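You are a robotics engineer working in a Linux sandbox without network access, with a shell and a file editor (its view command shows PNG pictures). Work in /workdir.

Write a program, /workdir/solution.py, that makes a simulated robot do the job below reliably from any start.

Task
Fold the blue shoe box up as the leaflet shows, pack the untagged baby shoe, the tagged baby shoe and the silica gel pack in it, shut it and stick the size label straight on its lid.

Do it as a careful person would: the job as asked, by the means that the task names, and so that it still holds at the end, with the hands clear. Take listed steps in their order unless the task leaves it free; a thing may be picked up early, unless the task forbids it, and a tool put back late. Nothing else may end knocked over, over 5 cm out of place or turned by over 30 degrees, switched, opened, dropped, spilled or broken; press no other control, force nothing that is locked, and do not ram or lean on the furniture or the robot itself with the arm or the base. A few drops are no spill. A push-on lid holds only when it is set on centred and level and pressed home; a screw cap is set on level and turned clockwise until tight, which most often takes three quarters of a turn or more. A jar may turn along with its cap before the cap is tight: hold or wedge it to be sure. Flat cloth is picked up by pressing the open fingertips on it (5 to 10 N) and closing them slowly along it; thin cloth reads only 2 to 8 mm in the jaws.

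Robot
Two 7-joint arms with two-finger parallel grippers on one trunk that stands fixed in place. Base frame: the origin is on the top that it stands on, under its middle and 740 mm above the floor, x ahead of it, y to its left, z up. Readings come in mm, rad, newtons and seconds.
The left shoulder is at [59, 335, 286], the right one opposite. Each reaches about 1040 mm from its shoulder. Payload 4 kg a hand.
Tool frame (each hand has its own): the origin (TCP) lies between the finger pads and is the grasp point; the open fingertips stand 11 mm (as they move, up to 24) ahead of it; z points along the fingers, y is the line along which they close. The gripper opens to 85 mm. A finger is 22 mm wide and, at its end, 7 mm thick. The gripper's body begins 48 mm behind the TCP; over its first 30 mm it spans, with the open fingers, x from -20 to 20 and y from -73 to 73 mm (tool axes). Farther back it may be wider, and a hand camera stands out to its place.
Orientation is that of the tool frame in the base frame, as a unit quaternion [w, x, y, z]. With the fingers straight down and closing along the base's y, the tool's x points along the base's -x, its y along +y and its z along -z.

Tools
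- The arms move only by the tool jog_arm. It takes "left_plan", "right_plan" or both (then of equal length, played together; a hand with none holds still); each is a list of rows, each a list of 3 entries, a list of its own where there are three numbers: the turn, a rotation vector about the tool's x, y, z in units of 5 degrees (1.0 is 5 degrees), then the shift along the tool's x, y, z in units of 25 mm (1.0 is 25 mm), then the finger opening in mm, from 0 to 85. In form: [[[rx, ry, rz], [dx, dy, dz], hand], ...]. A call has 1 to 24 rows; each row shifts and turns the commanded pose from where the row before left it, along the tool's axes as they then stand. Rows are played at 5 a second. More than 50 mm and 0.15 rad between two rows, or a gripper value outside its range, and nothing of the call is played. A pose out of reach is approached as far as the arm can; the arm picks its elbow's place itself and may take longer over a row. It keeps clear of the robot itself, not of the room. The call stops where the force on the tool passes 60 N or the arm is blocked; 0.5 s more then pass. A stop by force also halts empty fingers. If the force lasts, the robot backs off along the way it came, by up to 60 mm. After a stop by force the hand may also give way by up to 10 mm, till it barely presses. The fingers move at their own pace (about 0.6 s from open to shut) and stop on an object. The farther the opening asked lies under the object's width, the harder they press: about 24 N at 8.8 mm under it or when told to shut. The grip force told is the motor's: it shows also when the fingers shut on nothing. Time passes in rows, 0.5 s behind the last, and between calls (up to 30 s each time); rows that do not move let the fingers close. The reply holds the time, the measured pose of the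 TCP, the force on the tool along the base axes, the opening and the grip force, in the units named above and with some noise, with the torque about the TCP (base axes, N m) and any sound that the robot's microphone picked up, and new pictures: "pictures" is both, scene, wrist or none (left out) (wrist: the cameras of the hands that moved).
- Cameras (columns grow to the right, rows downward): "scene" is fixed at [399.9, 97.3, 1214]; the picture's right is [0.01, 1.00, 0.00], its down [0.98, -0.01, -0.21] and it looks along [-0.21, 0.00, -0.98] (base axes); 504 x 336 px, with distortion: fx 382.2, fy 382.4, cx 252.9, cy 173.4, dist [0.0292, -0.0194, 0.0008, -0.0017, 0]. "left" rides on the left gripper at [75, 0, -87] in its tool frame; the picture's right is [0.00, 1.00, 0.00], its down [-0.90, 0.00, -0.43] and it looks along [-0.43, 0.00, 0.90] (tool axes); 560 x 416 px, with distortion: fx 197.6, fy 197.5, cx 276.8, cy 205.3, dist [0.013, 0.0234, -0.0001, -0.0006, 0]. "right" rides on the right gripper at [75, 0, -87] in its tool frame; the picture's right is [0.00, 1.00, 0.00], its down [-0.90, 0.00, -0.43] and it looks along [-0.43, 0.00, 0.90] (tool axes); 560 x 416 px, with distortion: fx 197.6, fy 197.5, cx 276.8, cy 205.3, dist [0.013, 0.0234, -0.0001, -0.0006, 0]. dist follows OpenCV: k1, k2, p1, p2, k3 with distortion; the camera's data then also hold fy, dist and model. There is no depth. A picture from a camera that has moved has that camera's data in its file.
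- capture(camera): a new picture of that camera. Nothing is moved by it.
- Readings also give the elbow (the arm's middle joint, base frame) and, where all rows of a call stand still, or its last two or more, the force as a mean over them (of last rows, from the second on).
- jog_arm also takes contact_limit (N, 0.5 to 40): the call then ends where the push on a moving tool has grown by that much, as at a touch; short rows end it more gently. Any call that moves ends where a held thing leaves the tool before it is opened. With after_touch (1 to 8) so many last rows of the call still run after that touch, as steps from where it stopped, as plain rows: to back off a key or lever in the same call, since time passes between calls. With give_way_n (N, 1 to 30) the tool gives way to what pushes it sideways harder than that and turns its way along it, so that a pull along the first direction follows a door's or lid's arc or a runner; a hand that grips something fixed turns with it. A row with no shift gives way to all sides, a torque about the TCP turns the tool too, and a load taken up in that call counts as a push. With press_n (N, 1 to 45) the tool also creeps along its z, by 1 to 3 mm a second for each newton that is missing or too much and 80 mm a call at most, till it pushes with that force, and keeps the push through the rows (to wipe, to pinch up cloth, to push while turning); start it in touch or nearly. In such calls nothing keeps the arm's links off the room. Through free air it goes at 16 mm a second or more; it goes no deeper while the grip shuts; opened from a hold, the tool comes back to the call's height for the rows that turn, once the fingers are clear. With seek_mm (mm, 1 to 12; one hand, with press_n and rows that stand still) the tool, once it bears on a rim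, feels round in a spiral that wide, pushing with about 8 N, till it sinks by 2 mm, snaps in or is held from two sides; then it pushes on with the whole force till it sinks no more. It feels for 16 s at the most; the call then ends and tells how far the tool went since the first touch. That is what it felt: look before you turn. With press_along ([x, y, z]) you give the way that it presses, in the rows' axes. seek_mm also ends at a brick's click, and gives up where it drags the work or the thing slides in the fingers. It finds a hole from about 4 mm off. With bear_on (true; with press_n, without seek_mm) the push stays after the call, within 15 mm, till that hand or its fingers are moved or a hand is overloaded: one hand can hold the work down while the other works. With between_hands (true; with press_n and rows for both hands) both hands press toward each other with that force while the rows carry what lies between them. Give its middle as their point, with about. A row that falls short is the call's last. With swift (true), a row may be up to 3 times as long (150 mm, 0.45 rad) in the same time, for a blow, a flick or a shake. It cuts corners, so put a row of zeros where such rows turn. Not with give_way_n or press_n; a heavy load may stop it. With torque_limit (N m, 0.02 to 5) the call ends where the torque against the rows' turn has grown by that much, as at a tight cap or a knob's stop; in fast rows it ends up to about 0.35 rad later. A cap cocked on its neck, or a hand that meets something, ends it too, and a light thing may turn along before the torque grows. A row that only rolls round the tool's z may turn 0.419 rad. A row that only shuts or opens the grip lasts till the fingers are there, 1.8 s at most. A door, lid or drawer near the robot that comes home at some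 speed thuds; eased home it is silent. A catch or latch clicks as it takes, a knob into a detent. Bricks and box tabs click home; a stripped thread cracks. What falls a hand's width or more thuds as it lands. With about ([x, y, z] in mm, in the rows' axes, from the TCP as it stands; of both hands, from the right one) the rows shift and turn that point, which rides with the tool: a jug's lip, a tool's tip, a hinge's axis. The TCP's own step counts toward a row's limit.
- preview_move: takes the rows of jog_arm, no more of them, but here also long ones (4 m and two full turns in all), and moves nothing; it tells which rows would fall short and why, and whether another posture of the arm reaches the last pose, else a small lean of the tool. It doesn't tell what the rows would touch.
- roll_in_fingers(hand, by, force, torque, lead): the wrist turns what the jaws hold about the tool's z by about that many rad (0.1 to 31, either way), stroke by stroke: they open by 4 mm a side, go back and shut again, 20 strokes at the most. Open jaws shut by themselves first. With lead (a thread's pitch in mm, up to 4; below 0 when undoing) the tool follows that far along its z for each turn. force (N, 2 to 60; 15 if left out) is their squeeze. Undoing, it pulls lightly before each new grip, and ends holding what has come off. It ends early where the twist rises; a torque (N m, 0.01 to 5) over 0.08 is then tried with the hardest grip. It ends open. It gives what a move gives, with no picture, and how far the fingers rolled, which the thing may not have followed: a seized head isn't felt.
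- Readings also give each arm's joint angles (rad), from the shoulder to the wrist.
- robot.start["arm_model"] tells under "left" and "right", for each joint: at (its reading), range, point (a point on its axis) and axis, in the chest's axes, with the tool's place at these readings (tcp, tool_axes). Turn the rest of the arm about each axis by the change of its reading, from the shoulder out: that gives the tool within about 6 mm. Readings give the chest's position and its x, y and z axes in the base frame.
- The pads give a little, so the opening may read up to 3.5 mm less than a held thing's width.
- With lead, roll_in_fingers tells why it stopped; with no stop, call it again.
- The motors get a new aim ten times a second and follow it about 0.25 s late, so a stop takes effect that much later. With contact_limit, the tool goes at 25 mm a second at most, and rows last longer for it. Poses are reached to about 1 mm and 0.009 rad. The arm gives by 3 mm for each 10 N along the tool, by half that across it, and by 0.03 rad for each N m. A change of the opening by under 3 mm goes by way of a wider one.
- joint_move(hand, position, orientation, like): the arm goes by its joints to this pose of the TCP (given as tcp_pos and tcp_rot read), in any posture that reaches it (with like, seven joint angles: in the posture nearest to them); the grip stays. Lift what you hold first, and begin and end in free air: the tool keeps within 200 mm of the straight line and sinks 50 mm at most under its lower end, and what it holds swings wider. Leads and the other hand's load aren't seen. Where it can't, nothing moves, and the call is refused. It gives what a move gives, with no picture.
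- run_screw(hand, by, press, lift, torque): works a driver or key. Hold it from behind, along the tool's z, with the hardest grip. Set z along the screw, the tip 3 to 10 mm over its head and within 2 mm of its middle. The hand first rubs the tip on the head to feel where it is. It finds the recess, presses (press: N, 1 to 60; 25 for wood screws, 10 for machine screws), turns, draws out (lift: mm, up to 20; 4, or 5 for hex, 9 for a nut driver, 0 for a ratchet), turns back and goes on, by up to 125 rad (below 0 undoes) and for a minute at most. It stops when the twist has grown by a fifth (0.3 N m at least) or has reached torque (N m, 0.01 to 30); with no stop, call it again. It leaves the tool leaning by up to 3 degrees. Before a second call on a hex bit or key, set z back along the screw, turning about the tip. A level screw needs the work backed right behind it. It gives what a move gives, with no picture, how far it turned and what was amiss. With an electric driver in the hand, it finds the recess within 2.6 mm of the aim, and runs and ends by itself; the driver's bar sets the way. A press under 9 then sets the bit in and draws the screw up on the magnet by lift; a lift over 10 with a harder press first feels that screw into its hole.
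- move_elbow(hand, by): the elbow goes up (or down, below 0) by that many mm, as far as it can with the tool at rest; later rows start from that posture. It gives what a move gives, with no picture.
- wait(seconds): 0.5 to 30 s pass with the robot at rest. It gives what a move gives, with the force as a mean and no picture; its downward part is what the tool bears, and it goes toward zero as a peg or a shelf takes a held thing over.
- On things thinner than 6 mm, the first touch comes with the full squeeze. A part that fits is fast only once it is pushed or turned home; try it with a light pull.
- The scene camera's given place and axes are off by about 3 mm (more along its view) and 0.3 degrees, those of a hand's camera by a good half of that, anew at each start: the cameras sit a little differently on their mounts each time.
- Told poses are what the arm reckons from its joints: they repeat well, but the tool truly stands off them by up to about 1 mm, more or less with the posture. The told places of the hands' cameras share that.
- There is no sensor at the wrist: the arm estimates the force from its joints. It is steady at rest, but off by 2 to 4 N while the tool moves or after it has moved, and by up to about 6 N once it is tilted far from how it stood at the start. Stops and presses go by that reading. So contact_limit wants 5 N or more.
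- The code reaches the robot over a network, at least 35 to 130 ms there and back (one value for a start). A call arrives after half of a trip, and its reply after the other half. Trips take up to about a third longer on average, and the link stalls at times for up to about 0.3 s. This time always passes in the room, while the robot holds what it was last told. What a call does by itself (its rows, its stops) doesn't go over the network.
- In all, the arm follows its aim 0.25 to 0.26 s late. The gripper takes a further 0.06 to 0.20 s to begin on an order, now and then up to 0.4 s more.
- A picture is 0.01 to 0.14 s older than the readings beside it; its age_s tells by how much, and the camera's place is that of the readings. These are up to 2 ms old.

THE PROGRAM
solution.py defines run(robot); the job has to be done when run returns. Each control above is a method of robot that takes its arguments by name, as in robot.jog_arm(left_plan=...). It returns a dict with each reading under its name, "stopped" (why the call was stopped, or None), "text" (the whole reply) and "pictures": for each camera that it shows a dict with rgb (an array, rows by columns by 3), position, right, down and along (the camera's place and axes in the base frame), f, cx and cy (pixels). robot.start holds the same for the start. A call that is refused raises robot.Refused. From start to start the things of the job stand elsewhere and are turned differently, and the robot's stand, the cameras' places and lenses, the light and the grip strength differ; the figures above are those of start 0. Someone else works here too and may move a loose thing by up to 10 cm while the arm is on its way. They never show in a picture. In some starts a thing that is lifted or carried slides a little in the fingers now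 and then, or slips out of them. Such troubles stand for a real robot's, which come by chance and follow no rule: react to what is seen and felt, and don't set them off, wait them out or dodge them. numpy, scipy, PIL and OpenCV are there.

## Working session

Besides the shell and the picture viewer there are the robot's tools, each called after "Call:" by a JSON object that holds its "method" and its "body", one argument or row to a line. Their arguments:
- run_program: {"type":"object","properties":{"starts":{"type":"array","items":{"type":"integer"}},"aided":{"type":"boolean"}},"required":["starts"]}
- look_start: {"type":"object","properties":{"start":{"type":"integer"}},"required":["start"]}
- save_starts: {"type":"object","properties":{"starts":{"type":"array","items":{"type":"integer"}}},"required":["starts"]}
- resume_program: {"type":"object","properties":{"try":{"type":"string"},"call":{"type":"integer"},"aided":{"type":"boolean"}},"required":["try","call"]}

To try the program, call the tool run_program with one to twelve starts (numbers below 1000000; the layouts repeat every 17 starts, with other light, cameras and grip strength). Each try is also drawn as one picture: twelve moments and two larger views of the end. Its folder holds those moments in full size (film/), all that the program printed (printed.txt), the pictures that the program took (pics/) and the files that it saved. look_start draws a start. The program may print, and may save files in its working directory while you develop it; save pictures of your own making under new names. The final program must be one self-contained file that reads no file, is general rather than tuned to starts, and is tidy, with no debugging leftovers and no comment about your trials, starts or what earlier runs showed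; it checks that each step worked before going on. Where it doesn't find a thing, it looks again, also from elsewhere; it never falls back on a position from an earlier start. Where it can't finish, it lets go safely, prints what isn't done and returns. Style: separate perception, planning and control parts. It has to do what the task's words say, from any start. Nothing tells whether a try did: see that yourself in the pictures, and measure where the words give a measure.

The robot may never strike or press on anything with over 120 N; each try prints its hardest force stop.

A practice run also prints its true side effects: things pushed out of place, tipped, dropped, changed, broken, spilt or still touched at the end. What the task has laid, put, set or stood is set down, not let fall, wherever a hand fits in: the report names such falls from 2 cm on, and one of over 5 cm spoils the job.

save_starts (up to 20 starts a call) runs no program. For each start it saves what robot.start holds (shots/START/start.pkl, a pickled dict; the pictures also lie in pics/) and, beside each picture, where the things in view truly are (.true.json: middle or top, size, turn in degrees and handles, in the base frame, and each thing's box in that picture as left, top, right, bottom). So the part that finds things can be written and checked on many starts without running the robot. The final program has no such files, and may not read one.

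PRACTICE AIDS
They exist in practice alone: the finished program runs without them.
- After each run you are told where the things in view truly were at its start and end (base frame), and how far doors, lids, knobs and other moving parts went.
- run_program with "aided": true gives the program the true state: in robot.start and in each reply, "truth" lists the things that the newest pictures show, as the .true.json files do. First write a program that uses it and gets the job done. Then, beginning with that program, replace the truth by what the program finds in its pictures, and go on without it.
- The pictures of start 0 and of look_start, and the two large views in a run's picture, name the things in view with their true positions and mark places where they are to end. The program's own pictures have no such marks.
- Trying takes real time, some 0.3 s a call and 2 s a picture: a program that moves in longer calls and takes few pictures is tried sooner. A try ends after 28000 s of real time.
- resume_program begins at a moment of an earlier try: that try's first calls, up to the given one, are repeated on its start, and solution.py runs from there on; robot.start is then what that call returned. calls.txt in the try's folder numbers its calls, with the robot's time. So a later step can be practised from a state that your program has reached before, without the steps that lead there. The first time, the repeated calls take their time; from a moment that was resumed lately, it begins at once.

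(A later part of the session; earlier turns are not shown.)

```bash
cd /workdir; ls; wc -l p/*; ls -d runs/* 2>/dev/null | tail -5; ls -d */ | tail -20
```

```text
build.py
dev
e1.py
e2.py
ed.py
geo.py
lay.py
mk.py
mock.py
mounts.pkl
mtest.py
p
p_061
pics
ptest.py
rp.py
runs
shots
show.sh
solution.py
src
start0
t1.py
t2.py
t3.py
t4.py
t5.py
tables.pkl
tools.py
top.py
v
   320 p/a_geometry.py
   296 p/b1_views.py
   162 p/b2_things.py
   140 p/c1_room.py
   259 p/c2_scripts.py
   130 p/c3_places.py
   228 p/c4_handling.py
   117 p/d1_arms.py
   214 p/d2_cell.py
    54 p/d3_crew.py
   392 p/e_job.py
  2312 total
runs/061_start30
runs/061_start34
runs/061_start37
runs/061_start43
runs/061_start49
dev/
p/
p_061/
pics/
runs/
shots/
src/
start0/
v/
```

```bash
cd /workdir; cat p/e_job.py
```

```text
# ======================================================================================
# The job
# ======================================================================================

def with_retries(step, cell, *arguments, free=HANDS, tries=3):
    """Do a step; when it goes wrong, take the free hands back and begin it again."""
    for left in reversed(range(tries)):
        try:
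            return step(cell, *arguments)
        except Trouble:
            if not left:
                raise
            cell.let_go(free)


def expect_fold(angles, crease, least, what):
    if angles[crease] < least:
        raise Trouble(f'{what} did not stay folded')


def push_blank(cell, path):
    """Press on the flat blank with both hands and slide them along the path. The blank follows most of the way."""
    arms, presses = cell.arms, pushers([cell.box] + path, cell.room())
    cell.travel({hand: cell.box.way(press['start'][0]) for hand, press in presses.items()})
    arms.move(cell.box, {hand: press['press'] for hand, press in presses.items()})
    arms.move(BASE, {hand: [frame.way(press['press'][-1]) for frame in path] + [path[-1].way(way) for way in press['leave']]
                     for hand, press in presses.items()})
    cell.box = cell.box.toward(path[-1], 0.75)
    cell.look_at_box(slack=20)


def place_blank(cell):
    """Slide the flat blank to where both arms can fold it. Tells which side is to be folded first."""
    stretch, path = choose_place([first_stretch(side) for side in (1, -1)], cell.box, {}, cell.room())
    goal = path[-1] if path else cell.box
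    for _ in range(12):
        if cell.box.distance(goal) < 10:
            return stretch.side
        push_blank(cell, slide_path(cell.box, goal, box_cloud([{}]), cell.room())[1][:6])
    raise Trouble('the flat box could not be slid into reach')


def fold_front_wall(cell, side):
    crew = Crew(cell, side, front_wall_script())
    crew.approach(crew.script.edge.above(), crew.script.hold['start'][0])
    angles = cell.look_at_box({'front': range(0, 91, 10)})
    crew.hold('press')
    if angles['front'] < 15:
        crew.lift_edge()
    cell.look_at_box({'front': range(0, 91, 10)})
    crew.work('fold')
    cell.arms.wait(12)
    crew.work('leave')
    crew.hold('leave')
    expect_fold(cell.look_at_box({'front': range(30, 111, 10)}), 'front', 72, 'the front wall')


def fold_back_wall(cell, side):
    """Raise the back wall by its ear on this side, and keep hold of the ear."""
    crew, ear = Crew(cell, side, back_wall_script()), ('back ear', side)
    crew.approach(crew.script.edge.above(), crew.script.hold['start'][0])
    angles = cell.look_at_box({ear: range(0, 61, 10)})
    crew.hold('press')
    if angles[ear] < 15:
        crew.lift_edge()
    crew.work('pinch')
    crew.expect_card("the back wall's ear")
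    crew.work('raise')
    crew.expect_card("the back wall's ear", limits=(1.8, 12))
    crew.work('bear')
    crew.hold('leave')
    cell.folds.update({'back': 88, ear: 55})


def fold_ears(cell, side):
    front, back = ('front ear', side), ('back ear', side)
    crew = Crew(cell, side, ears_script(back_ear_out=cell.folds.get(back, 0) < 40))
    crew.approach(crew.script.work['start'][0])
    cell.look_at_box()
    crew.work('back')
    cell.folds[back] = 85
    cell.look_at_box({back: range(0, 121, 10)})
    for low in (16, 24, 12):
        crew.move(ears_script(False, low).work['front'])
        cell.folds[front] = 55
        if cell.look_at_front_ear(crew.worker, side) > 42:
            break
    crew.work('squeeze', 'leave')
    cell.folds[front] = 80
    crew.approach(side_wall_script().edge.above())
    cell.look_at_front_ear(crew.worker, side, {back: range(0, 121, 10)})
    for ear in (front, back):
        expect_fold(cell.folds, ear, 55, 'an ear')


def raise_side_wall(cell, side):
    crew, outer, inner = Crew(cell, side, side_wall_script()), ('outer', side), ('inner', side)
    crew.approach(crew.script.edge.above())
    crew.lift_edge()
    crew.work('pinch')
    crew.expect_card('the side panel')
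    crew.work('raise', 'let go')
    cell.folds.update({outer: 50, ('top', side): 30, inner: 30})
    expect_fold(cell.look_at_box({outer: range(0, 91, 10), inner: range(0, 91, 10)}), outer, 25, 'the side panel')


def latch_side_wall(cell, side):
    """Roll the inner wall in over the ears and press the wall down until its tabs click into the floor."""
    crew, arms = Crew(cell, side, side_wall_script()), cell.arms
    clicks = arms.clicks

    def press(width, depth, regrip=False):
        with suppress(Blocked):
            crew.move(latch_press(width, depth))
            if regrip:
                crew.regrip()
        crew.move([wall_grip(36, width, rows=2)])

    for runs in (('tip in', 'straddle', 'roll'), ('flatten',)):
        crew.work(*runs)
        if norm(arms.force(crew.worker)) > 28:
            raise Trouble('the inner wall jammed')
    press(13.5, 16)
    for count, width in enumerate((9, 9, 8.2, 9.7, 8.6, 10.3, 7.6) * 2):
        if arms.clicks > clicks:
            press(10.5, 12.5)
            cell.folds.update(side_folded(side))
            return
        press(width, max(11, 13 - count), regrip=count % 3 == 2 and cell.folds.get(('outer', -side), 0) < 45)
    raise Trouble('the tabs of a side wall did not click home')


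def fold_side(cell, side):
    worker = [hand_on(cell.box, side)]
    for step in (fold_ears, raise_side_wall):
        with_retries(step, cell, side, free=worker)
    latch_side_wall(cell, side)


def slide_box(cell, side, stretches):
    """Slide the box by the finished wall that the hand on this side holds. Tells the stretch chosen."""
    stretch, path = choose_place(stretches, cell.box, cell.folds, cell.room())
    if path:
        hand, held = hand_on(cell.box, side), on_side(side, wall_grip(58, 0, 0))
        cell.travel({other(hand): lookout(other(hand), PARKED)})
        cell.arms.move(BASE, {hand: [frame.way(held) for frame in path]})
        cell.box = path[-1]
    return stretch


def change_hold(cell, side):
    """The hand that folded this side takes the wall, and the other hand lets go of its ear."""
    crew, ear = Crew(cell, -side, back_wall_script()), ('back ear', -side)
    wall_hand = Crew(cell, side, None)
    wall_hand.move([wall_grip(40, 14, rows=2), wall_grip(58, 14, 0, rows=2), wall_grip(58, 0, 0, rows=3)])
    wall_hand.expect_card('the side wall', limits=(7.5, 12))
    crew.work('leave')
    cell.folds.update({**WALLS_UP, ear: 55})
    cell.look_at_box({ear: range(20, 91, 10)})
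    slide_box(cell, side, [second_stretch(-side)])
    wall_hand.move([wall_grip(55, 0, 0, rows=2)])


def finish_folding(cell, side):
    """The hands let go of the box after the one on this side has slid it. Tells which side shuts the lid."""
    cell.folds.update(OPEN_BOX)
    crew = Crew(cell, side, None)
    Crew(cell, -side, None).move([wall_grip(36, 14, rows=2), wall_grip(60, 14, rows=2), wall_grip(60, 30, rows=2), wall_grip(140, 30)])
    crew.move([wall_grip(58, 0, 0, rows=2)])
    cell.look_at_box()
    stretch = slide_box(cell, side, [last_stretch(each) for each in (1, -1)])
    crew.move([wall_grip(58, 30, 0, rows=3), wall_grip(140, 30, 0)])
    cell.view_box()
    cell.look_at_box({'lid': range(-35, 16, 5)})
    return stretch.side


def come_to(cell, name, plan_for):
    """Bring a hand over a thing, as planned for the place where it is then seen to be. Returns the plan."""
    for _ in range(4):
        before = cell.things[name]
        plan = plan_for(before)
        cell.travel_alone(plan.hand, before.way(plan.above()._replace(width=85)))
        if not cell.recognise(name, cell.eyes.view(plan.hand), before):
            cell.search(name)
        if before.distance(cell.things[name]) < 20:
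            cell.travel_alone(plan.hand, cell.things[name].way(plan.above()))
            return plan
    raise Trouble(f'the {name} did not keep still')


def pack(cell, name, toes, row):
    arms = cell.arms
    grasp = come_to(cell, name, lambda frame: choose_grasp(name, frame, toes, row, cell.box, cell.around(name)))
    hand = grasp.hand
    arms.move(cell.things[name], {hand: [grasp.near()]})
    cell.expect_unmoved(name, hand)
    if arms.move(cell.things[name], {hand: [grasp.open.paced(10)]}, touch=12):
        raise Trouble(f'the fingers met something on their way to the {name}')
    arms.move(cell.things[name], {hand: [grasp.shut._replace(rows=4), grasp.shut.shifted((0, 0, 30), step=15)]}, carrying=True)
    expect_held(arms, name, grasp)
    cell.loads[hand] = load_spheres(name, grasp.shut)
    solids = cell.around(name) + TABLE_TOP, arm_solids(other(hand), arms.told[other(hand)])
    arms.play({hand: carry(hand, arms.told[hand], arms.roll(hand), cell.box.way(grasp.over_slot(105)), cell.box, *solids,
                           cell.loads[hand])}, carrying=True)
    expect_held(arms, name, grasp)
    cell.look_at_box(cameras=[hand, 'scene'], slack=1)
    arms.move(cell.box, {hand: [grasp.over_slot(88, step=15)]}, carrying=True)
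    arms.move(cell.box, {hand: [grasp.over_slot(4, step=12)]}, touch=10, carrying=True)
    level = arms.measured(hand).p[2] - grasp.shut.p[2]
    arms.move(cell.box, {hand: grasp.leave(level)})
    del cell.things[name], cell.loads[hand]
    cell.packed[name] = grasp.slot


def expect_held(arms, name, grasp):
    width = arms.width(grasp.hand)
    if not (grasp.shut.width + 2 < width < grasp.shut.width + 10 if name == GEL else 4 < width < 14):
        raise Slipped(f'the {name} is not in the fingers')


def lid_slant(cell):
    """How the open lid leans, which is as usual unless its crease is seen to be bent."""
    return LID_OPEN + cell.folds['lid'] * (abs(cell.folds['lid']) > 5)


def fold_flap(cell, side):
    crew = Crew(cell, side, flap_script(lid_slant(cell)))
    crew.approach(crew.script.work['start'][0], crew.script.hold['start'][0])
    cell.look_at_box()
    crew.hold('pinch')
    crew.work('pinch')
    crew.expect_card("the lid's flap")
    crew.work('fold', 'leave')
    crew.hold('leave')
    cell.folds['flap'] = 55


def shut_lid(cell, side):
    """Both hands fold the wings and lower the lid; the hand on this side then tucks in the flap."""
    arms, script = cell.arms, wing_script(lid_slant(cell))
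    wings = [Crew(cell, each, script) for each in (side, -side)]

    def both(*names):
        arms.move(cell.box, {crew.worker: [on_side(crew.side, way) for name in names for way in script.work[name]] for crew in wings})

    cell.travel({crew.worker: cell.box.way(on_side(crew.side, script.work['start'][0])) for crew in wings})
    cell.look_at_box({'flap': range(0, 91, 10)})
    both('pinch')
    for crew in wings:
        crew.expect_card('a wing of the lid')
    both('fold', 'lower')
    wings[0].work('leave')
    lid = Crew(cell, side, lid_script())
    lid.work('start', 'take')
    wings[1].work('leave')
    cell.packed.clear()
    cell.folds.update({'lid': 46, 'flap': 57, ('wing', 1): 89, ('wing', -1): 89})
    backstop = choose_backstop(cell.box, cell.folds, side, cell.room())
    cell.travel({lid.holder: cell.box.way(backstop[0])})
    arms.move(cell.box, {lid.holder: backstop})
    for _ in range(3):
        lid.work('fold', 'lower', 'tuck')
        cell.folds.update({**SHUT_BOX, 'lid': 70, 'flap': 78})
        if cell.look_at_box({'flap': (35, 45, 55, 65, 100), 'lid': range(62, 83, 4)})['flap'] > 82:
            break
        lid.work('again')
    else:
        raise Trouble("the lid's flap did not go in behind the front wall")
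    lid.work('push', 'leave')
    arms.move(cell.box, {lid.holder: backstop[::-1]})
    cell.view_box()
    cell.folds.update(SHUT_BOX)
    cell.look_at_box()
    lid.approach(lid.script.work['press'][-1])
    lid.work('press')
    cell.view_box()
    expect_fold(cell.look_at_box({'lid': range(40, 96, 5)}), 'lid', 87, 'the lid')


def peel_label(cell):
    """Take the label by its free edge and pull it off the feeder, gently enough to leave the feeder standing."""
    arms = cell.arms
    hold = come_to(cell, LABEL, lambda frame: choose_label_hold(frame, cell.box, cell.around(LABEL))[0])
    hand, frame = hold.hand, cell.things[LABEL]
    arms.move(frame, {hand: hold.take()[:1]})
    cell.expect_unmoved(LABEL, hand)
    arms.wait(0.5)
    at_rest, z, hardest = arms.force(hand)[2], 92, 0
    arms.move(frame, {hand: [*hold.take()[1:], hold.peeled(z)]})
    for count in range(200):
        arms.wait(1 if count < 20 or z > 92 else 4)
        pull = at_rest - arms.force(hand)[2]
        hardest = max(hardest, pull)
        if pull < 6.5:
            z += min(6, (8 - pull) / 2)
            arms.move(frame, {hand: [hold.peeled(z)]}, carrying=True)
        if z > 150 or z > 125 and hardest < 3.5:
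            break
    if hardest < 3.5 or z <= 150:
        raise Trouble('the label did not come off the feeder')
    arms.move(frame, {hand: [hold.lower_finger(-20, 185)]}, carrying=True)
    cell.loads[hand] = hold.load()
    return hold


def stick_label(cell, taken):
    arms, hand, presser = cell.arms, taken.hand, other(taken.hand)
    _, hold, place = choose_label_hold(cell.things[LABEL], cell.box, cell.around(LABEL), taken)
    for _ in range(3):
        frame = cell.box.frame(place)
        dabbing = choose_dabbing(hold, frame, cell.around())
        cell.travel({hand: frame.way(hold.over_lid()), presser: frame.way(dabbing.above()._replace(width=85))})
        cell.look_at_box(cameras=[presser, 'scene'])
        if frame.distance(cell.box.frame(place)) < 15:
            break
    slip = cell.look_at_label(hand, frame, hold)
    frame = cell.box.frame(place)
    held = frame.frame(slip.inverse())
    arms.move(held, {hand: [hold.over_lid()._replace(rows=2), *hold.lay()]})
    del cell.loads[hand]
    arms.move(frame, {presser: [dabbing.above()._replace(rows=3), *dabbing.pin()]})
    arms.move(held, {hand: hold.leave()})
    cell.travel({hand: lookout(hand, PARKED)})
    arms.move(frame, {presser: dabbing.dabs()})
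    cell.view_box()
    cell.look_at_box()
    found = fit(cell.eyes.views(HANDS), lid_label_model(LID_TOP), cell.box.frame(place), slack=10)
    if found.quality < 0.5 or abs(wrap(found.frame.yaw - frame.yaw)) > 8:
        raise Trouble('the label is not seen to lie straight on the lid')


class Job:
    """The steps in their order."""

    def __init__(self, robot):
        self.robot, self.cell = robot, Cell(robot)
        self.side = self.lid_side = self.toes = self.rows = None

    def steps(self):
        return [('find the things', self.find), ('put the blank in reach', self.place),
                ('fold up the front and back walls', self.long_walls), ('fold the first side wall', self.first_side),
                ('fold the second side wall', self.second_side), ('set the box ready for packing', self.make_ready),
                *((f'pack the {name}', lambda name=name: self.pack(name)) for name in (UNTAGGED, TAGGED, GEL)),
                ('shut the box', self.shut), ('stick the label on', self.label)]

    def find(self):
        self.cell.survey(self.robot.start['pictures'])

    def place(self):
        self.side = with_retries(place_blank, self.cell)

    def long_walls(self):
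        with_retries(fold_front_wall, self.cell, self.side)
        with_retries(fold_back_wall, self.cell, -self.side)

    def first_side(self):
        fold_side(self.cell, self.side)

    def second_side(self):
        change_hold(self.cell, self.side)
        fold_side(self.cell, -self.side)

    def make_ready(self):
        self.lid_side = finish_folding(self.cell, self.side)
        self.toes, self.rows = choose_packing(self.cell.things, self.cell.box, self.cell.around)

    def pack(self, name):
        with_retries(pack, self.cell, name, self.toes, self.rows[name], tries=5)

    def shut(self):
        with_retries(fold_flap, self.cell, -self.lid_side)
        shut_lid(self.cell, self.lid_side)

    def label(self):
        stick_label(self.cell, with_retries(peel_label, self.cell))
        self.cell.travel({hand: lookout(hand, PARKED) for hand in HANDS})


def run(robot):
    job = Job(robot)
    steps = job.steps()
    for number, (_, step) in enumerate(steps):
        try:
            step()
        except (Trouble, robot.Refused) as trouble:
            job.cell.let_go()
            print(f'Stopped: {trouble}. Not done: {"; ".join(name for name, _ in steps[number:])}.')
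            return
    print('The box is folded, packed, shut and labelled.')
```

```bash
cd /workdir; cat p/d1_arms.py p/d2_cell.py p/d3_crew.py
```

```text
# ======================================================================================
# Control
# ======================================================================================

class Arms:
    """Plays waypoints on the robot and keeps track of what each hand was last told."""

    def __init__(self, robot):
        self.robot = robot
        self.reading = robot.start
        self.clicks = 0
        self.told = {hand: self.measured(hand, min(85., self.width(hand))) for hand in HANDS}

    def measured(self, hand, width=None):
        w, x, y, z = self.reading[hand + '_tcp_rot']
        return Way(vec(*self.reading[hand + '_tcp_pos']), Rotation.from_quat([x, y, z, w]).as_matrix(),
                   self.told[hand].width if width is None else width)

    def width(self, hand):
        return self.reading[hand + '_width']

    def force(self, hand):
        return vec(*self.reading[hand + '_ft_force'])

    def lag(self, hand):
        """How far the hand is pushed off the place it was told."""
        return self.measured(hand).p - self.told[hand].p

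    def roll(self, hand):
        """The last joint's angle, in the sense of arm_posture."""
        return math.degrees(self.reading[hand + '_joint angles'][6]) * (-1 if hand == 'left' else 1)

    def wait(self, seconds):
        self._note(self.robot.wait(seconds=seconds))

    def picture(self, camera):
        return self.robot.capture(camera=camera)['pictures'][camera]

    def move(self, frame, plans, touch=None, carrying=False):
        """Move the hands through waypoints given in a frame. Tells whether a touch ended the move."""
        return self.play({hand: in_rows(self.told[hand], [frame.way(way) for way in ways])
                          for hand, ways in plans.items()}, touch, carrying)

    def play(self, paths, touch=None, carrying=False):
        """Play waypoints that lie one row apart; the shorter path waits at its end."""
        for attempt in range(8):
            length = max(map(len, paths.values()))
            paths = {hand: path + path[-1:] * (length - len(path)) for hand, path in paths.items()}
            for first in range(0, length, 24):
                self._jog({hand: path[first:first + 24] for hand, path in paths.items()}, touch)
                stopped, text = self.reading['stopped'], self.reading['text']
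                if stopped or 'out of reach' in text:
                    break
            else:
                return False
            self._after_stop(paths)
            let_go = re.search(r'stopped in row (\d+).*held thing left', text)
            if let_go and carrying:
                raise Slipped('the thing slipped out of the fingers')
            if let_go:
                told = first + int(let_go.group(1)) - 1
                row = min(told, 1 + min(range(told, max(first, told - 3) - 1, -1), key=lambda row: sum(
                    round(self.told[hand].apart(path[row])) for hand, path in paths.items())))
            elif 'out of reach' in text:
                row = min(first + 24, length) - 1
                for hand, path in paths.items():
                    if norm(self.told[hand].p - path[row].p) > 20:
                        raise OutOfReach(hand)
                if attempt and row == length - 1:
                    return False
            elif touch is None:
                raise Blocked('a hand was blocked')
            else:
                return True
            paths = {hand: straight(self.told[hand], path[row]) + path[row + 1:] for hand, path in paths.items()}
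        raise Trouble('a move was stopped again and again')

    def unwind(self, hand, goal):
        """Rise, and go to a pose in free air by the joints, so that the arm stands elbow up again."""
        self._jog({hand: straight(self.told[hand], self.told[hand].shifted((0, 0, max(1, goal.p[2] - self.told[hand].p[2]))))})
        x, y, z, w = Rotation.from_matrix(goal.R).as_quat()
        reach = goal.p - SHOULDER[hand]
        heading = math.atan2(reach[1], reach[0]) * (-1 if hand == 'left' else 1)
        with suppress(self.robot.Refused):
            self._note(self.robot.joint_move(hand=hand, position=goal.p.tolist(), orientation=[w, x, y, z],
                                             like=[heading, 0.2, 0, 1.6, 0, 1.3, 0]))
        self.told[hand] = self.measured(hand)

    def _note(self, reading):
        self.reading = reading
        self.clicks += reading['text'].count('click')

    def _jog(self, paths, touch=None):
        call = {} if touch is None else {'contact_limit': touch}
        for hand, path in paths.items():
            rows = []
            for way in path:
                last = self.told[hand]
                turn = Rotation.from_matrix(last.R.T @ way.R).as_rotvec(degrees=True)
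                rows.append([(turn / 5).tolist(), (last.R.T @ (way.p - last.p) / 25).tolist(), float(way.width)])
                self.told[hand] = way
            call[hand + '_plan'] = rows
        self._note(self.robot.jog_arm(**call))

    def _after_stop(self, moved):
        """A stop leaves both hands told to stay where they are; a hand that held on is told again."""
        stopped = self.reading['stopped']
        idle = {hand: self.told[hand] for hand in HANDS if hand not in moved}
        for hand in HANDS if stopped else moved:
            self.told[hand] = self.measured(hand)
        for hand, way in idle.items():
            if norm(way.p - self.told[hand].p) > 2.5:
                self._jog({hand: straight(self.told[hand], way.paced(8))[:24]})
                if self.reading['stopped']:
                    self.told = {each: self.measured(each) for each in HANDS}



SURE = 0.85                                 # the score from which a close view is believed
CREASE_PLAY = {name: 5 if 'ear' in name[0] else 3 for name in PANELS if name != 'floor'}


class Cell:
    """The robot at its table: what it knows of the things there, how it finds them and how it gets about."""

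    def __init__(self, robot):
        self.arms = Arms(robot)
        self.eyes = Eyes(self.arms)
        self.box, self.folds = None, {}
        self.things = {}                    # the frames of those that are still on the table
        self.packed = {}                    # the frames, in the box's frame, of those that lie in it
        self.loads = {}                     # spheres (tool frame) round what a hand carries
        self.table = None

    def room(self, but=None):
        return sum((thing_solids(name, frame) for name, frame in self.things.items() if name != but), Solids(clutter=self.table))

    def around(self, but=None):
        """Everything that stands on the table."""
        return self.room(but) + STAND + (box_solids(self.box, self.folds) if self.box else Solids())

    def route_to(self, hand, goal, other_at=None):
        """Cost and rows of the hand's way to the goal, while the other hand stands at a waypoint."""
        other_arm = arm_solids(other(hand), other_at) if other_at else Solids()
        return route(hand, self.arms.told[hand], self.arms.roll(hand), goal, self.around() + TABLE_TOP, other_arm,
                     self.loads.get(hand))

    def travel(self, goals):
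        """Take the hands through free air to these waypoints.

        A hand that falls short lets the other one go first. If that does not help, the arms begin afresh.
        """
        try:
            return self._travel(goals)
        except OutOfReach as trouble:
            order = sorted(goals, key=lambda hand: hand == trouble.hand)
        try:
            for hand in order:
                self._travel({hand: goals[hand]})
        except OutOfReach:
            for hand in goals:
                self.arms.unwind(hand, lookout(hand, PARKED))
            self._travel(goals)

    def _travel(self, goals):
        """The hands go together where they cannot meet, else in the better order."""
        told, carrying = self.arms.told, bool(self.loads)
        if len(goals) == 2:
            paths = {hand: self.route_to(hand, goal)[1] for hand, goal in goals.items()}
            if gap_between(paths) > min(60, *(gap_between({hand: [ways[hand]] for hand in HANDS}) - 2 for ways in (told, goals))):
                self.arms.play(paths, carrying=carrying)
                return
        orders = []
        for order in itertools.permutations(goals):
            at, cost, paths = dict(told), 0, {}
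            for hand in order:
                effort, paths[hand] = self.route_to(hand, goals[hand], at[other(hand)])
                at[hand] = goals[hand]
                cost += effort + 2 * short(75, gap_between({each: [at[each]] for each in HANDS}))
            orders.append((cost, paths))
        for hand, path in min(orders, key=lambda order: order[0])[1].items():
            self.arms.play({hand: path}, carrying=hand in self.loads)

    def travel_alone(self, hand, goal):
        """Take one hand there, and the other one out of its way."""
        self.travel({hand: goal, other(hand): lookout(other(hand), PARKED)})

    def view_from(self, place):
        self.travel({hand: lookout(hand, place) for hand in HANDS})
        return self.eyes.views((*HANDS, 'scene'))

    def close_view(self, point, distance=130):
        hand, way = viewpoint(point, distance, self.around(), self.arms.told, {hand: self.arms.roll(hand) for hand in HANDS})
        self.travel_alone(hand, way)
        return self.eyes.view(hand)

    def view_box(self):
        """Bring both hands to where they see the box from its two ends."""
        goals = {}
        for side in (1, -1):
            hand = hand_on(self.box, side)
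            goals.update([viewpoint(self.box.place((160 * side, -30, 0)), 230, self.around(), {hand: self.arms.told[hand]},
                                    {hand: self.arms.roll(hand)})])
        self.travel(goals)

    def shapes(self, but=None):
        """Convex pieces that cover the things found so far."""
        frames = {**self.things, **{name: self.box.frame(slot) for name, slot in self.packed.items()}}
        pieces = [piece for name, frame in frames.items() if name != but for piece in thing_shape(name, frame)]
        for hand, (middles, radii) in self.loads.items():
            way = self.arms.measured(hand)
            pieces += [capsule(middle, middle, radius + 8) for middle, radius in zip(middles @ way.R.T + way.p, radii)]
        return pieces

    def survey(self, first_pictures):
        """Find the blank, the things and the table, and calibrate the hands' cameras on the blank."""
        views = [self.eyes.view(camera, picture) for camera, picture in first_pictures.items()]
        for count, place in enumerate(LOOKOUTS):
            views += self.view_from(place)
            self.eyes.balance(views)
            blank = find_blank(views) if count else None
            if blank:
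                break
        else:
            raise Trouble('the flat box was not found')
        self.box = blank.frame
        blank = box_model({}).placed(self.box)[0][1]
        self.table = TableMap(views, blank)
        self.view_box()
        views += self.eyes.views(HANDS)
        self.eyes.balance(views)
        self.box = fit(views, box_model({}), self.box, calibrate=(*HANDS, 'scene')).frame
        for name in (UNTAGGED, TAGGED, GEL, LABEL):
            self.search(name, views)
        self.table = TableMap(views, blank + self.shapes())

    def candidates(self, name, views, hints=()):
        """Frames where the thing may be, with their scores, the likeliest first."""
        views = [view.without(self.shapes(but=name)) for view in views]
        found = find_thing(name, views, hints)
        for view in reversed(views[-8:]) if len(views) > 1 else ():
            if all(score < 0.6 for _, score in found):
                found = sorted(found + find_thing(name, [view]), key=lambda entry: -entry[1])
        return [(each.frame, score) for each, score in found
                if score > (0.2 if self.table.inside(each.frame.origin) > -40 else SURE)]

    def recognise(self, name, view, hint):
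        """Note the thing's frame if the view surely shows it near the hint."""
        for frame, score in self.candidates(name, [view], [hint]):
            if score > SURE and norm(frame.origin - hint.origin) < 130:
                turned = name == GEL and abs(wrap(frame.yaw - hint.yaw)) > 90
                self.things[name] = frame.frame(Frame(0, 0, 180 * turned))
                return True
        return False

    def expect_unmoved(self, name, hand):
        """A last look, from just before the thing."""
        found = fit([self.eyes.view(hand)], thing_model(name), self.things[name], slack=8)
        if found.quality < 0.45 or norm(found.frame.origin - self.things[name].origin) > 10:
            raise Trouble(f'the {name} is no longer where it was')

    def search(self, name, views=()):
        """Look closely where the thing was last seen or where the views suggest it, then from elsewhere."""
        views, hints = list(views), [self.things[name]] if name in self.things else []
        for place in (*LOOKOUTS, None):
            hints += [frame for frame, _ in (self.candidates(name, views)[:2] if views else ())]
            for _ in range(3):
                if hints:
                    hint = hints.pop(0)
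                    close = self.close_view(hint.origin + (0, 0, LABEL_HEIGHT if name == LABEL else 25))
                    if self.recognise(name, close, hint):
                        return
                    hints[:0] = [frame for frame, score in self.candidates(name, [close])[:1]
                                 if score > 0.5 and norm(frame.origin - hint.origin) > 25]
            if place is not None:
                views, hints = views[-6:] + self.view_from(place), []
        raise Trouble(f'the {name} was not found')

    def look_at_box(self, doubts=None, cameras=HANDS, slack=8):
        """Measure the box's frame, thought to be off by `slack` at most, and its creases.

        `doubts` lists the angles that some creases may have. Returns the angles of all creases.
        """
        doubts = doubts or {}
        views = [view.without(self.shapes()) for view in self.eyes.views(cameras)]
        for _ in range(2):
            for crease, angles in doubts.items():
                self.folds[crease] = likeliest_fold(views, self.box, self.folds, crease, angles)
            model = box_model(self.folds, CREASE_PLAY)
            found = locate(views, model, [self.box], slack) if slack > 8 else fit(views, model, self.box, slack=slack)
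            if found.quality < 0.55:
                missing = {*HANDS, 'scene'} - {view.camera for view in views}
                views += [view.without(self.shapes()) for view in self.eyes.views(missing)]
                seeds = [self.box.frame(Frame(*shift)) for shift in itertools.product((-70, 0, 70), (-70, 0, 70), (-15, 0, 15))]
                found = max(fit(views, model, self.box, slack=slack), locate(views, model, seeds, 24),
                            key=lambda each: each.quality * each.support)
            if found.quality < 0.4:
                raise Trouble('the box was lost from sight')
            moved, self.box = self.box.distance(found.frame), found.frame
            if moved < 15 or not doubts:
                break
        self.folds.update({crease: found.details[crease] for crease in doubts})
        return found.details

    def look_at_front_ear(self, hand, side, doubts=None):
        self.look_at_box(doubts)
        angle = self.folds['front ear', side] = front_ear_fold(self.eyes.latest[hand], self.box, side)
        return angle

    def look_at_label(self, hand, frame, hold):
        """How the label has shifted in the fingers, which hold it over this frame."""
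        way = self.arms.measured(hand)
        model = held_label_model(frame.local(way.p + way.R[:, 2] * fingertip(0)), 90 - hold.tilt, LABEL_GRIP)
        views = self.eyes.views((other(hand), 'scene'))
        starts = [Model(model.parts, {**model.details, 'yaw': (yaw, 10), 'y': (y, 6)}) for yaw in (0, -14, 14) for y in (0, 7)]
        found = max((fit(views, start, frame, slack=0.01) for start in starts), key=lambda each: each.quality)
        if found.quality < 0.35:
            raise Slipped('the label is not in the fingers')
        return Frame(*(found.details[name] for name in ('x', 'y', 'yaw')))

    def let_go(self, hands=HANDS):
        """Open the fingers, at first only a little, and take the hands back along them."""
        for hand in hands:
            self.loads.pop(hand, None)
            way = self.arms.measured(hand, min(85., self.arms.width(hand) + 18))
            if way.p[2] < 280:
                wide = way.drawn_back(15).opened(min(85., way.width + 35))
                back = wide.drawn_back(50, step=15)
                with suppress(Trouble):
                    self.arms.move(BASE, {hand: [way.opened(way.width), wide, back, back.shifted((0, 0, 60), step=20)]}, touch=20)


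class Crew:
    """The two hands at a script: the one on the given side of the box works, the other one holds."""

    def __init__(self, cell, side, script):
        self.cell, self.arms, self.side, self.script = cell, cell.arms, side, script
        self.worker, self.holder = hand_on(cell.box, side), hand_on(cell.box, -side)

    def approach(self, work=None, hold=None):
        """Travel to these waypoints."""
        self.cell.travel({hand: self.cell.box.way(on_side(self.side, way))
                          for hand, way in ((self.worker, work), (self.holder, hold)) if way is not None})

    def move(self, ways, hand=None, **how):
        return self.arms.move(self.cell.box, {hand or self.worker: [on_side(self.side, way) for way in ways]}, **how)

    def work(self, *names, **how):
        return self.move([way for name in names for way in self.script.work[name]], **how)

    def hold(self, *names):
        self.move([way for name in names for way in self.script.hold[name]], self.holder)

    def regrip(self):
        """The holding hand opens a little and shuts again, so that what it holds can settle."""
        way = self.arms.told[self.holder]
        self.arms.move(BASE, {self.holder: [way.opened(9), way.opened(0)]})

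    def expect_card(self, what, hand=None, limits=(1.8, 6.5)):
        if not limits[0] < self.arms.width(hand or self.worker) < limits[1]:
            raise Trouble(f'{what} is not between the fingers')

    def lift_edge(self):
        """Feel for the panel's free edge, press against it and swing it up."""
        edge, box = self.script.edge, self.cell.box
        out = spin(box.yaw) @ (edge.out * (self.side, 1, 1))
        spot = box.place((edge.point + edge.out * edge.length) * (self.side, 1, 1))
        level = -4 if self.cell.table.inside(spot) < -30 else -0.7
        for squeeze in (5.2, 6.8, 8.4):
            told = edge.length - 7
            self.move(edge.beside(level) + [edge.against(told, level)])
            for _ in range(4):
                felt = told + self.arms.lag(self.worker) @ out
                if felt - told > squeeze - 0.8:
                    break
                told = felt - squeeze - 0.5
                self.move([edge.against(told, level)])
            arc = edge.arc(felt, felt - told, level)
            self.move(arc[:6])
            if norm(self.arms.lag(self.worker)) > 2.5:
                self.move(arc[6:])
                return
            self.move([edge.finger(edge.length + 9, 25, 6)])
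        raise Trouble('the edge of a panel could not be lifted')
```

```bash
cd /workdir; cat p/c1_room.py p/c3_places.py
```

```text
# ======================================================================================
# Planning: free space and routes
# ======================================================================================

class Solids:
    """Things to keep clear of."""

    def __init__(self, blocks=(), rods=(), clutter=None):
        self.blocks = list(blocks)          # (middle, axes, half sizes)
        self.rods = list(rods)              # (one end, other end, radius)
        self.clutter = clutter              # a TableMap, or None

    def __add__(self, more):
        return Solids(self.blocks + more.blocks, self.rods + more.rods, self.clutter or more.clutter)

    def distance(self, points):
        nearest = np.full(len(points), 1e3) if self.clutter is None else self.clutter.to_clutter(points)
        for middle, axes, half in self.blocks:
            beyond = np.abs((points - middle) @ axes) - half
            nearest = np.minimum(nearest, norm(np.maximum(beyond, 0)) + np.minimum(beyond.max(1), 0))
        for one, two, radius in self.rods:
            share = np.clip((points - one) @ (two - one) / max(1., (two - one) @ (two - one)), 0, 1)
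            nearest = np.minimum(nearest, norm(points - one - share[:, None] * (two - one)) - radius)
        return nearest

    def clearance(self, middles, radii=0.):
        return (self.distance(middles) - radii).min()


STAND = Solids([(vec(-19, 0, 99), np.eye(3), vec(81, 25, 9))], STAND_RODS)
TABLE_TOP = Solids([(vec(0, 0, -500), np.eye(3), vec(3000, 3000, 500))])


def thing_solids(name, frame):
    return Solids([(frame.place(middle), spin(frame.yaw), vec(*size) / 2) for middle, size in thing_blocks(name)])


def box_solids(frame, folds):
    blocks = []
    for name, (R, shift) in panel_poses(folds).items():
        low, high = np.min(PANELS[name][3], 0), np.max(PANELS[name][3], 0)
        blocks.append((frame.place(R @ vec(*(low + high) / 2, CARD / 2) + shift), spin(frame.yaw) @ R,
                       vec(*(high - low), CARD) / 2))
    return Solids(blocks)


def arm_solids(hand, way):
    return Solids(rods=[(middle, middle, radius) for middle, radius in zip(*arm_cloud(hand, [way]))])


def box_cloud(states):
    """Points on the box's outlines, for each of these sets of crease angles."""
    points = [outline + (np.roll(outline, -1, 0) - outline) * share for folds in states
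              for outline in panel_outlines(folds).values() for share in np.arange(8) / 8]
    return thinned(np.vstack(points))[0]


def thinned(points, radii=None):
    """Keep one point in each small cell."""
    radii = np.zeros(len(points)) if radii is None else radii
    _, keep = np.unique(np.round(np.column_stack([points / 12, radii / 6])), axis=0, return_index=True)
    return points[keep], radii[keep]


def tilt_and_yaw(R):
    """An orientation as a turn about a level axis after a turn about the vertical."""
    axis = np.cross([0, 0, 1], -R[:, 2])
    tilt = axis / max(norm(axis), 1e-9) * math.atan2(norm(axis), -R[2, 2])
    camera = Rotation.from_rotvec(-tilt).apply(R[:, 0])
    return tilt, math.degrees(math.atan2(camera[1], camera[0]))


def swing_round(hand, start, goal, bulge, long_way):
    """Rows that take the wrist round the shoulder from one waypoint to another, turning the hand."""
    (tilt0, yaw0), (tilt1, yaw1) = tilt_and_yaw(start.R), tilt_and_yaw(goal.R)
    turn = wrap(yaw1 - yaw0)
    turn -= math.copysign(360, turn) * long_way
    wrists = [way.p - WRIST_TO_TCP * way.R[:, 2] - SHOULDER[hand] for way in (start, goal)]
    radius = [norm(wrist[:2]) for wrist in wrists]
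    heading = [math.degrees(math.atan2(wrist[1], wrist[0])) for wrist in wrists]

    def at(share):
        R = Rotation.from_rotvec(tilt0 + (tilt1 - tilt0) * share).as_matrix() @ down(yaw0 + turn * share)
        out = np.interp(share, [0, 1], radius) + bulge * sin(180 * share)
        p = SHOULDER[hand] + spin(np.interp(share, [0, 1], heading))[:, 0] * out + WRIST_TO_TCP * R[:, 2]
        return Way(vec(p[0], p[1], start.p[2] + (goal.p[2] - start.p[2]) * share), R, goal.width)

    probe = [at(share) for share in np.linspace(0, 1, 17)]
    effort = np.cumsum([0] + [max(norm(b.p - a.p) / 42, Rotation.from_matrix(a.R.T @ b.R).magnitude() / 0.135, 1e-6)
                              for a, b in zip(probe, probe[1:])])
    shares = np.interp(np.linspace(0, effort[-1], math.ceil(effort[-1]) + 1), effort, np.linspace(0, 1, 17))
    return in_rows(start, [at(share).paced(49) for share in shares[1:]])


def route(hand, start, roll, goal, solids, other_arm, load=None):
    """Cost and rows of the shortest of some ways from start to goal that is in reach and clear of the solids.

    `load` holds the middles (tool frame) and radii of spheres round a carried thing, which is kept low.
    """
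    def clearances(ways):
        middles, radii = arm_cloud(hand, ways)
        if load is not None:
            middles = np.vstack([middles] + [load[0] @ way.R.T + way.p for way in ways])
            radii = np.concatenate([radii] + [load[1]] * len(ways))
        return vec(solids.clearance(middles, radii), other_arm.clearance(middles, radii))

    def reach(ways):
        p, R = stacked(ways)
        rolls = np.unwrap(np.append(roll, arm_posture(hand, p, R)[2]), period=360)
        return reach_margin(hand, p, R).min(), np.abs(rolls[1:]).max()

    room = np.min([(30, 75), clearances([start]) - 3, clearances([goal]) - 3], 0)
    slack = min(0, reach([start, goal])[0])
    best = (math.inf, None)
    for height, bulge in itertools.product((0, 160, 230, 300, 360, 440), (0, 110, 220, -90)):
        if 0 < height <= min(start.p[2], goal.p[2]):
            continue
        one, two = (way.shifted((0, 0, max(0, height - way.p[2]))) for way in (start, goal))
        for long_way in (False, True):
            path = in_rows(start, [one] * int(height > start.p[2])) + swing_round(hand, one, two, bulge, long_way)
            path += in_rows(two, [goal] * int(height > goal.p[2]))
            margin, most_roll = reach(path)
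            cost = len(path) + 2 * max(0, slack - margin) + 2 * max(0, most_roll - 170)
            cost += 0 if load is None else max(0, height - 160) / 4
            if cost < best[0]:
                cost += np.maximum(0, room - clearances(path)) @ (3, 1.2)
                best = min(best, (cost, path), key=lambda entry: entry[0])
            if most_roll < 170:
                break
    return best


def gap_between(paths):
    """How near the two arms come while the hands follow their paths together."""
    gaps = []
    for row in range(max(map(len, paths.values()))):
        (one, one_radii), (two, two_radii) = (arm_cloud(hand, [path[min(row, len(path) - 1)]]) for hand, path in paths.items())
        gaps.append((norm(one[:, None] - two) - one_radii[:, None] - two_radii).min())
    return min(gaps)

# ======================================================================================
# Planning: where the box stands for each stretch of the job
# ======================================================================================

def hand_on(frame, side):
    return 'left' if side * sin(frame.yaw) > 0 else 'right'


def short(wanted, margin):
    return max(0., wanted - margin)


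def arm_margin(hand, p, R):
    """How well an arm reaches all these poses, the last joint's range included."""
    return min(reach_margin(hand, p, R).min(), 2 * (172 - np.abs(arm_posture(hand, p, R)[2]).max()))


def awkwardness(hand, ways, solids, clear=12):
    """A cost for waypoints near the limits of the arm or near solids."""
    return short(25, arm_margin(hand, *stacked(ways))) + 3 * short(clear, solids.clearance(*hand_cloud(ways)))


class Stretch:
    """What some scripts need of the box's place: reach, room, and the table under the points they press on."""

    def __init__(self, side, scripts, states, feet):
        self.side, self.feet = side, vec(*((u * side, v, 0) for u, v in feet))
        ways = {1: [], -1: []}
        for worker, script in scripts:
            for own, run in zip((1, -1), script.ways()):
                ways[own * worker] += [on_side(worker, way) for way in (in_rows(run[0], run) if run else [])]
        self.poses = {own: stacked(run) for own, run in ways.items()}
        self.hands = thinned(*hand_cloud(ways[1] + ways[-1]))
        self.box = box_cloud(states)

    def margins(self, frame, room):
        """Weight, wanted margin and actual margin of each need, the cheapest to reckon first."""
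        yield 2, 30, room.clutter.inside(frame.place(self.feet)).min()
        for own, (p, R) in self.poses.items():
            yield 1, 25, arm_margin(hand_on(frame, own), frame.place(p), spin(frame.yaw) @ R)
        box = frame.place(self.box)
        yield 3, 20, min(room.clearance(box), STAND.clearance(box[box[:, 2] > 10]))
        yield 3, 15, (room + STAND).clearance(frame.place(self.hands[0]), self.hands[1])


def first_stretch(side):
    return Stretch(side, [(side, front_wall_script()), (-side, back_wall_script()), (side, ears_script(True)),
                          (side, side_wall_script())],
                   [{'front': 86, 'back': angle} for angle in (0, 8, 16, 25, 40, 60, 85)],
                   [(-22, 10), (WALL_MIDDLE, -5), (-180, 90), (250, 35)])


def second_stretch(side):
    holding = Script({'hold': [wall_grip(z, 30, 0) for z in (55, 130)]})
    return Stretch(side, [(side, ears_script(False)), (side, side_wall_script()), (-side, holding)],
                   [{**WALLS_UP, **side_folded(-side)}], [(WALL_MIDDLE, -5), (-WALL_MIDDLE, -5), (250, 35)])


def last_stretch(side):
    inside = Script({'in': [tips_at((u, 0, 40), down(OUT), 22) for u in (-70, 70)]})
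    return Stretch(side, [(side, lid_script()), (-side, flap_script()), (side, wing_script()), (-side, wing_script()),
                          (side, inside), (-side, inside)], [OPEN_BOX], [(108, -40), (-108, -40)])


def slide_path(start, goal, cloud, room):
    """The frames along the roomiest of a few ways to slide the box, and how much room it lacks."""
    def frames(corners):
        path = []
        for one, two in zip(corners, corners[1:]):
            steps = math.ceil(one.distance(two) / 20)
            path += [one.toward(two, (i + 1) / steps) for i in range(steps)]
        return path

    wanted = min(15, room.clearance(start.place(cloud)) - 2)
    best = (math.inf, None)
    for corners in ((start, goal), (start, goal._replace(yaw=start.yaw), goal), (start, start._replace(x=goal.x), goal),
                    (start, start._replace(y=goal.y), goal), (start, start._replace(yaw=goal.yaw), goal)):
        path = frames(corners)
        lack = short(wanted, min((room.clearance(frame.place(cloud)) for frame in path), default=wanted))
        best = min(best, (lack, path), key=lambda entry: entry[0])
        if lack == 0:
            break
    return best


def choose_place(stretches, box, folds, room):
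    """One of the stretches, and the frames through which the box is slid to a place that suits it."""
    cloud = box_cloud([folds])
    places = [box] + [Frame(x, y, wrap(10 * round(box.yaw / 10) + turn)) for x in range(250, 640, 15)
                      for y in range(-400, 401, 25) for turn in range(-60, 61, 10)]
    best = (math.inf, None, None)
    for place in sorted(places, key=box.distance):
        effort = box.distance(place) / 25 + 10 * (place is not box)
        for stretch in stretches:
            cost, least = effort, math.inf
            for weight, wanted, margin in stretch.margins(place, room) if cost < best[0] else ():
                cost, least = cost + weight * short(wanted, margin), min(least, margin)
                if cost >= best[0] or least < -25:
                    break
            if cost < best[0] and least >= -25:
                lack, path = slide_path(box, place, cloud, room)
                if lack < 12:
                    best = min(best, (cost + 3 * lack, stretch, path), key=lambda entry: entry[0])
    if best[1] is None:
        raise Trouble('there is no place where both arms can work on the box')
    return best[1:]


def pushers(path, room):
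    """For each hand, the waypoints (box's frame) with which the flat blank is best pressed and slid along a path."""
    choices = {}
    for side in (1, -1):
        hand, ranked = hand_on(path[0], side), []
        for (u, v), camera, tilt in itertools.product(((140, 10), (90, 20), (30, 20), (70, 105), (60, 200)),
                                                      (FRONT, OUT, BACK), (0, 15, -15, 28, -28)):
            R = lean(FRONT, tilt) @ down(camera)
            press = {name: [on_side(side, way) for way in run] for name, run in pressing((u, v), R, 3 - tip_corner(R)).items()}
            low = [frame.way(press['press'][-1]) for frame in path]
            ways = low + [frame.way(press['start'][0]) for frame in (path[0], path[-1])]
            cost = (140 - u) / 20 + abs(tilt) / 3 + abs(camera - FRONT) / 60 + awkwardness(hand, ways, room + STAND, 15) \
                + short(25, room.clutter.inside(stacked(low)[0]).min())
            ranked.append((cost, press))
        choices[hand] = sorted(ranked, key=lambda choice: choice[0])[:15]

    def cost(pair):
        gap = gap_between({hand: [path[0].way(press['press'][-1])] for hand, (_, press) in zip(choices, pair)})
        return pair[0][0] + pair[1][0] + 3 * short(25, gap)

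    return dict(zip(choices, (press for _, press in min(itertools.product(*choices.values()), key=cost))))
```

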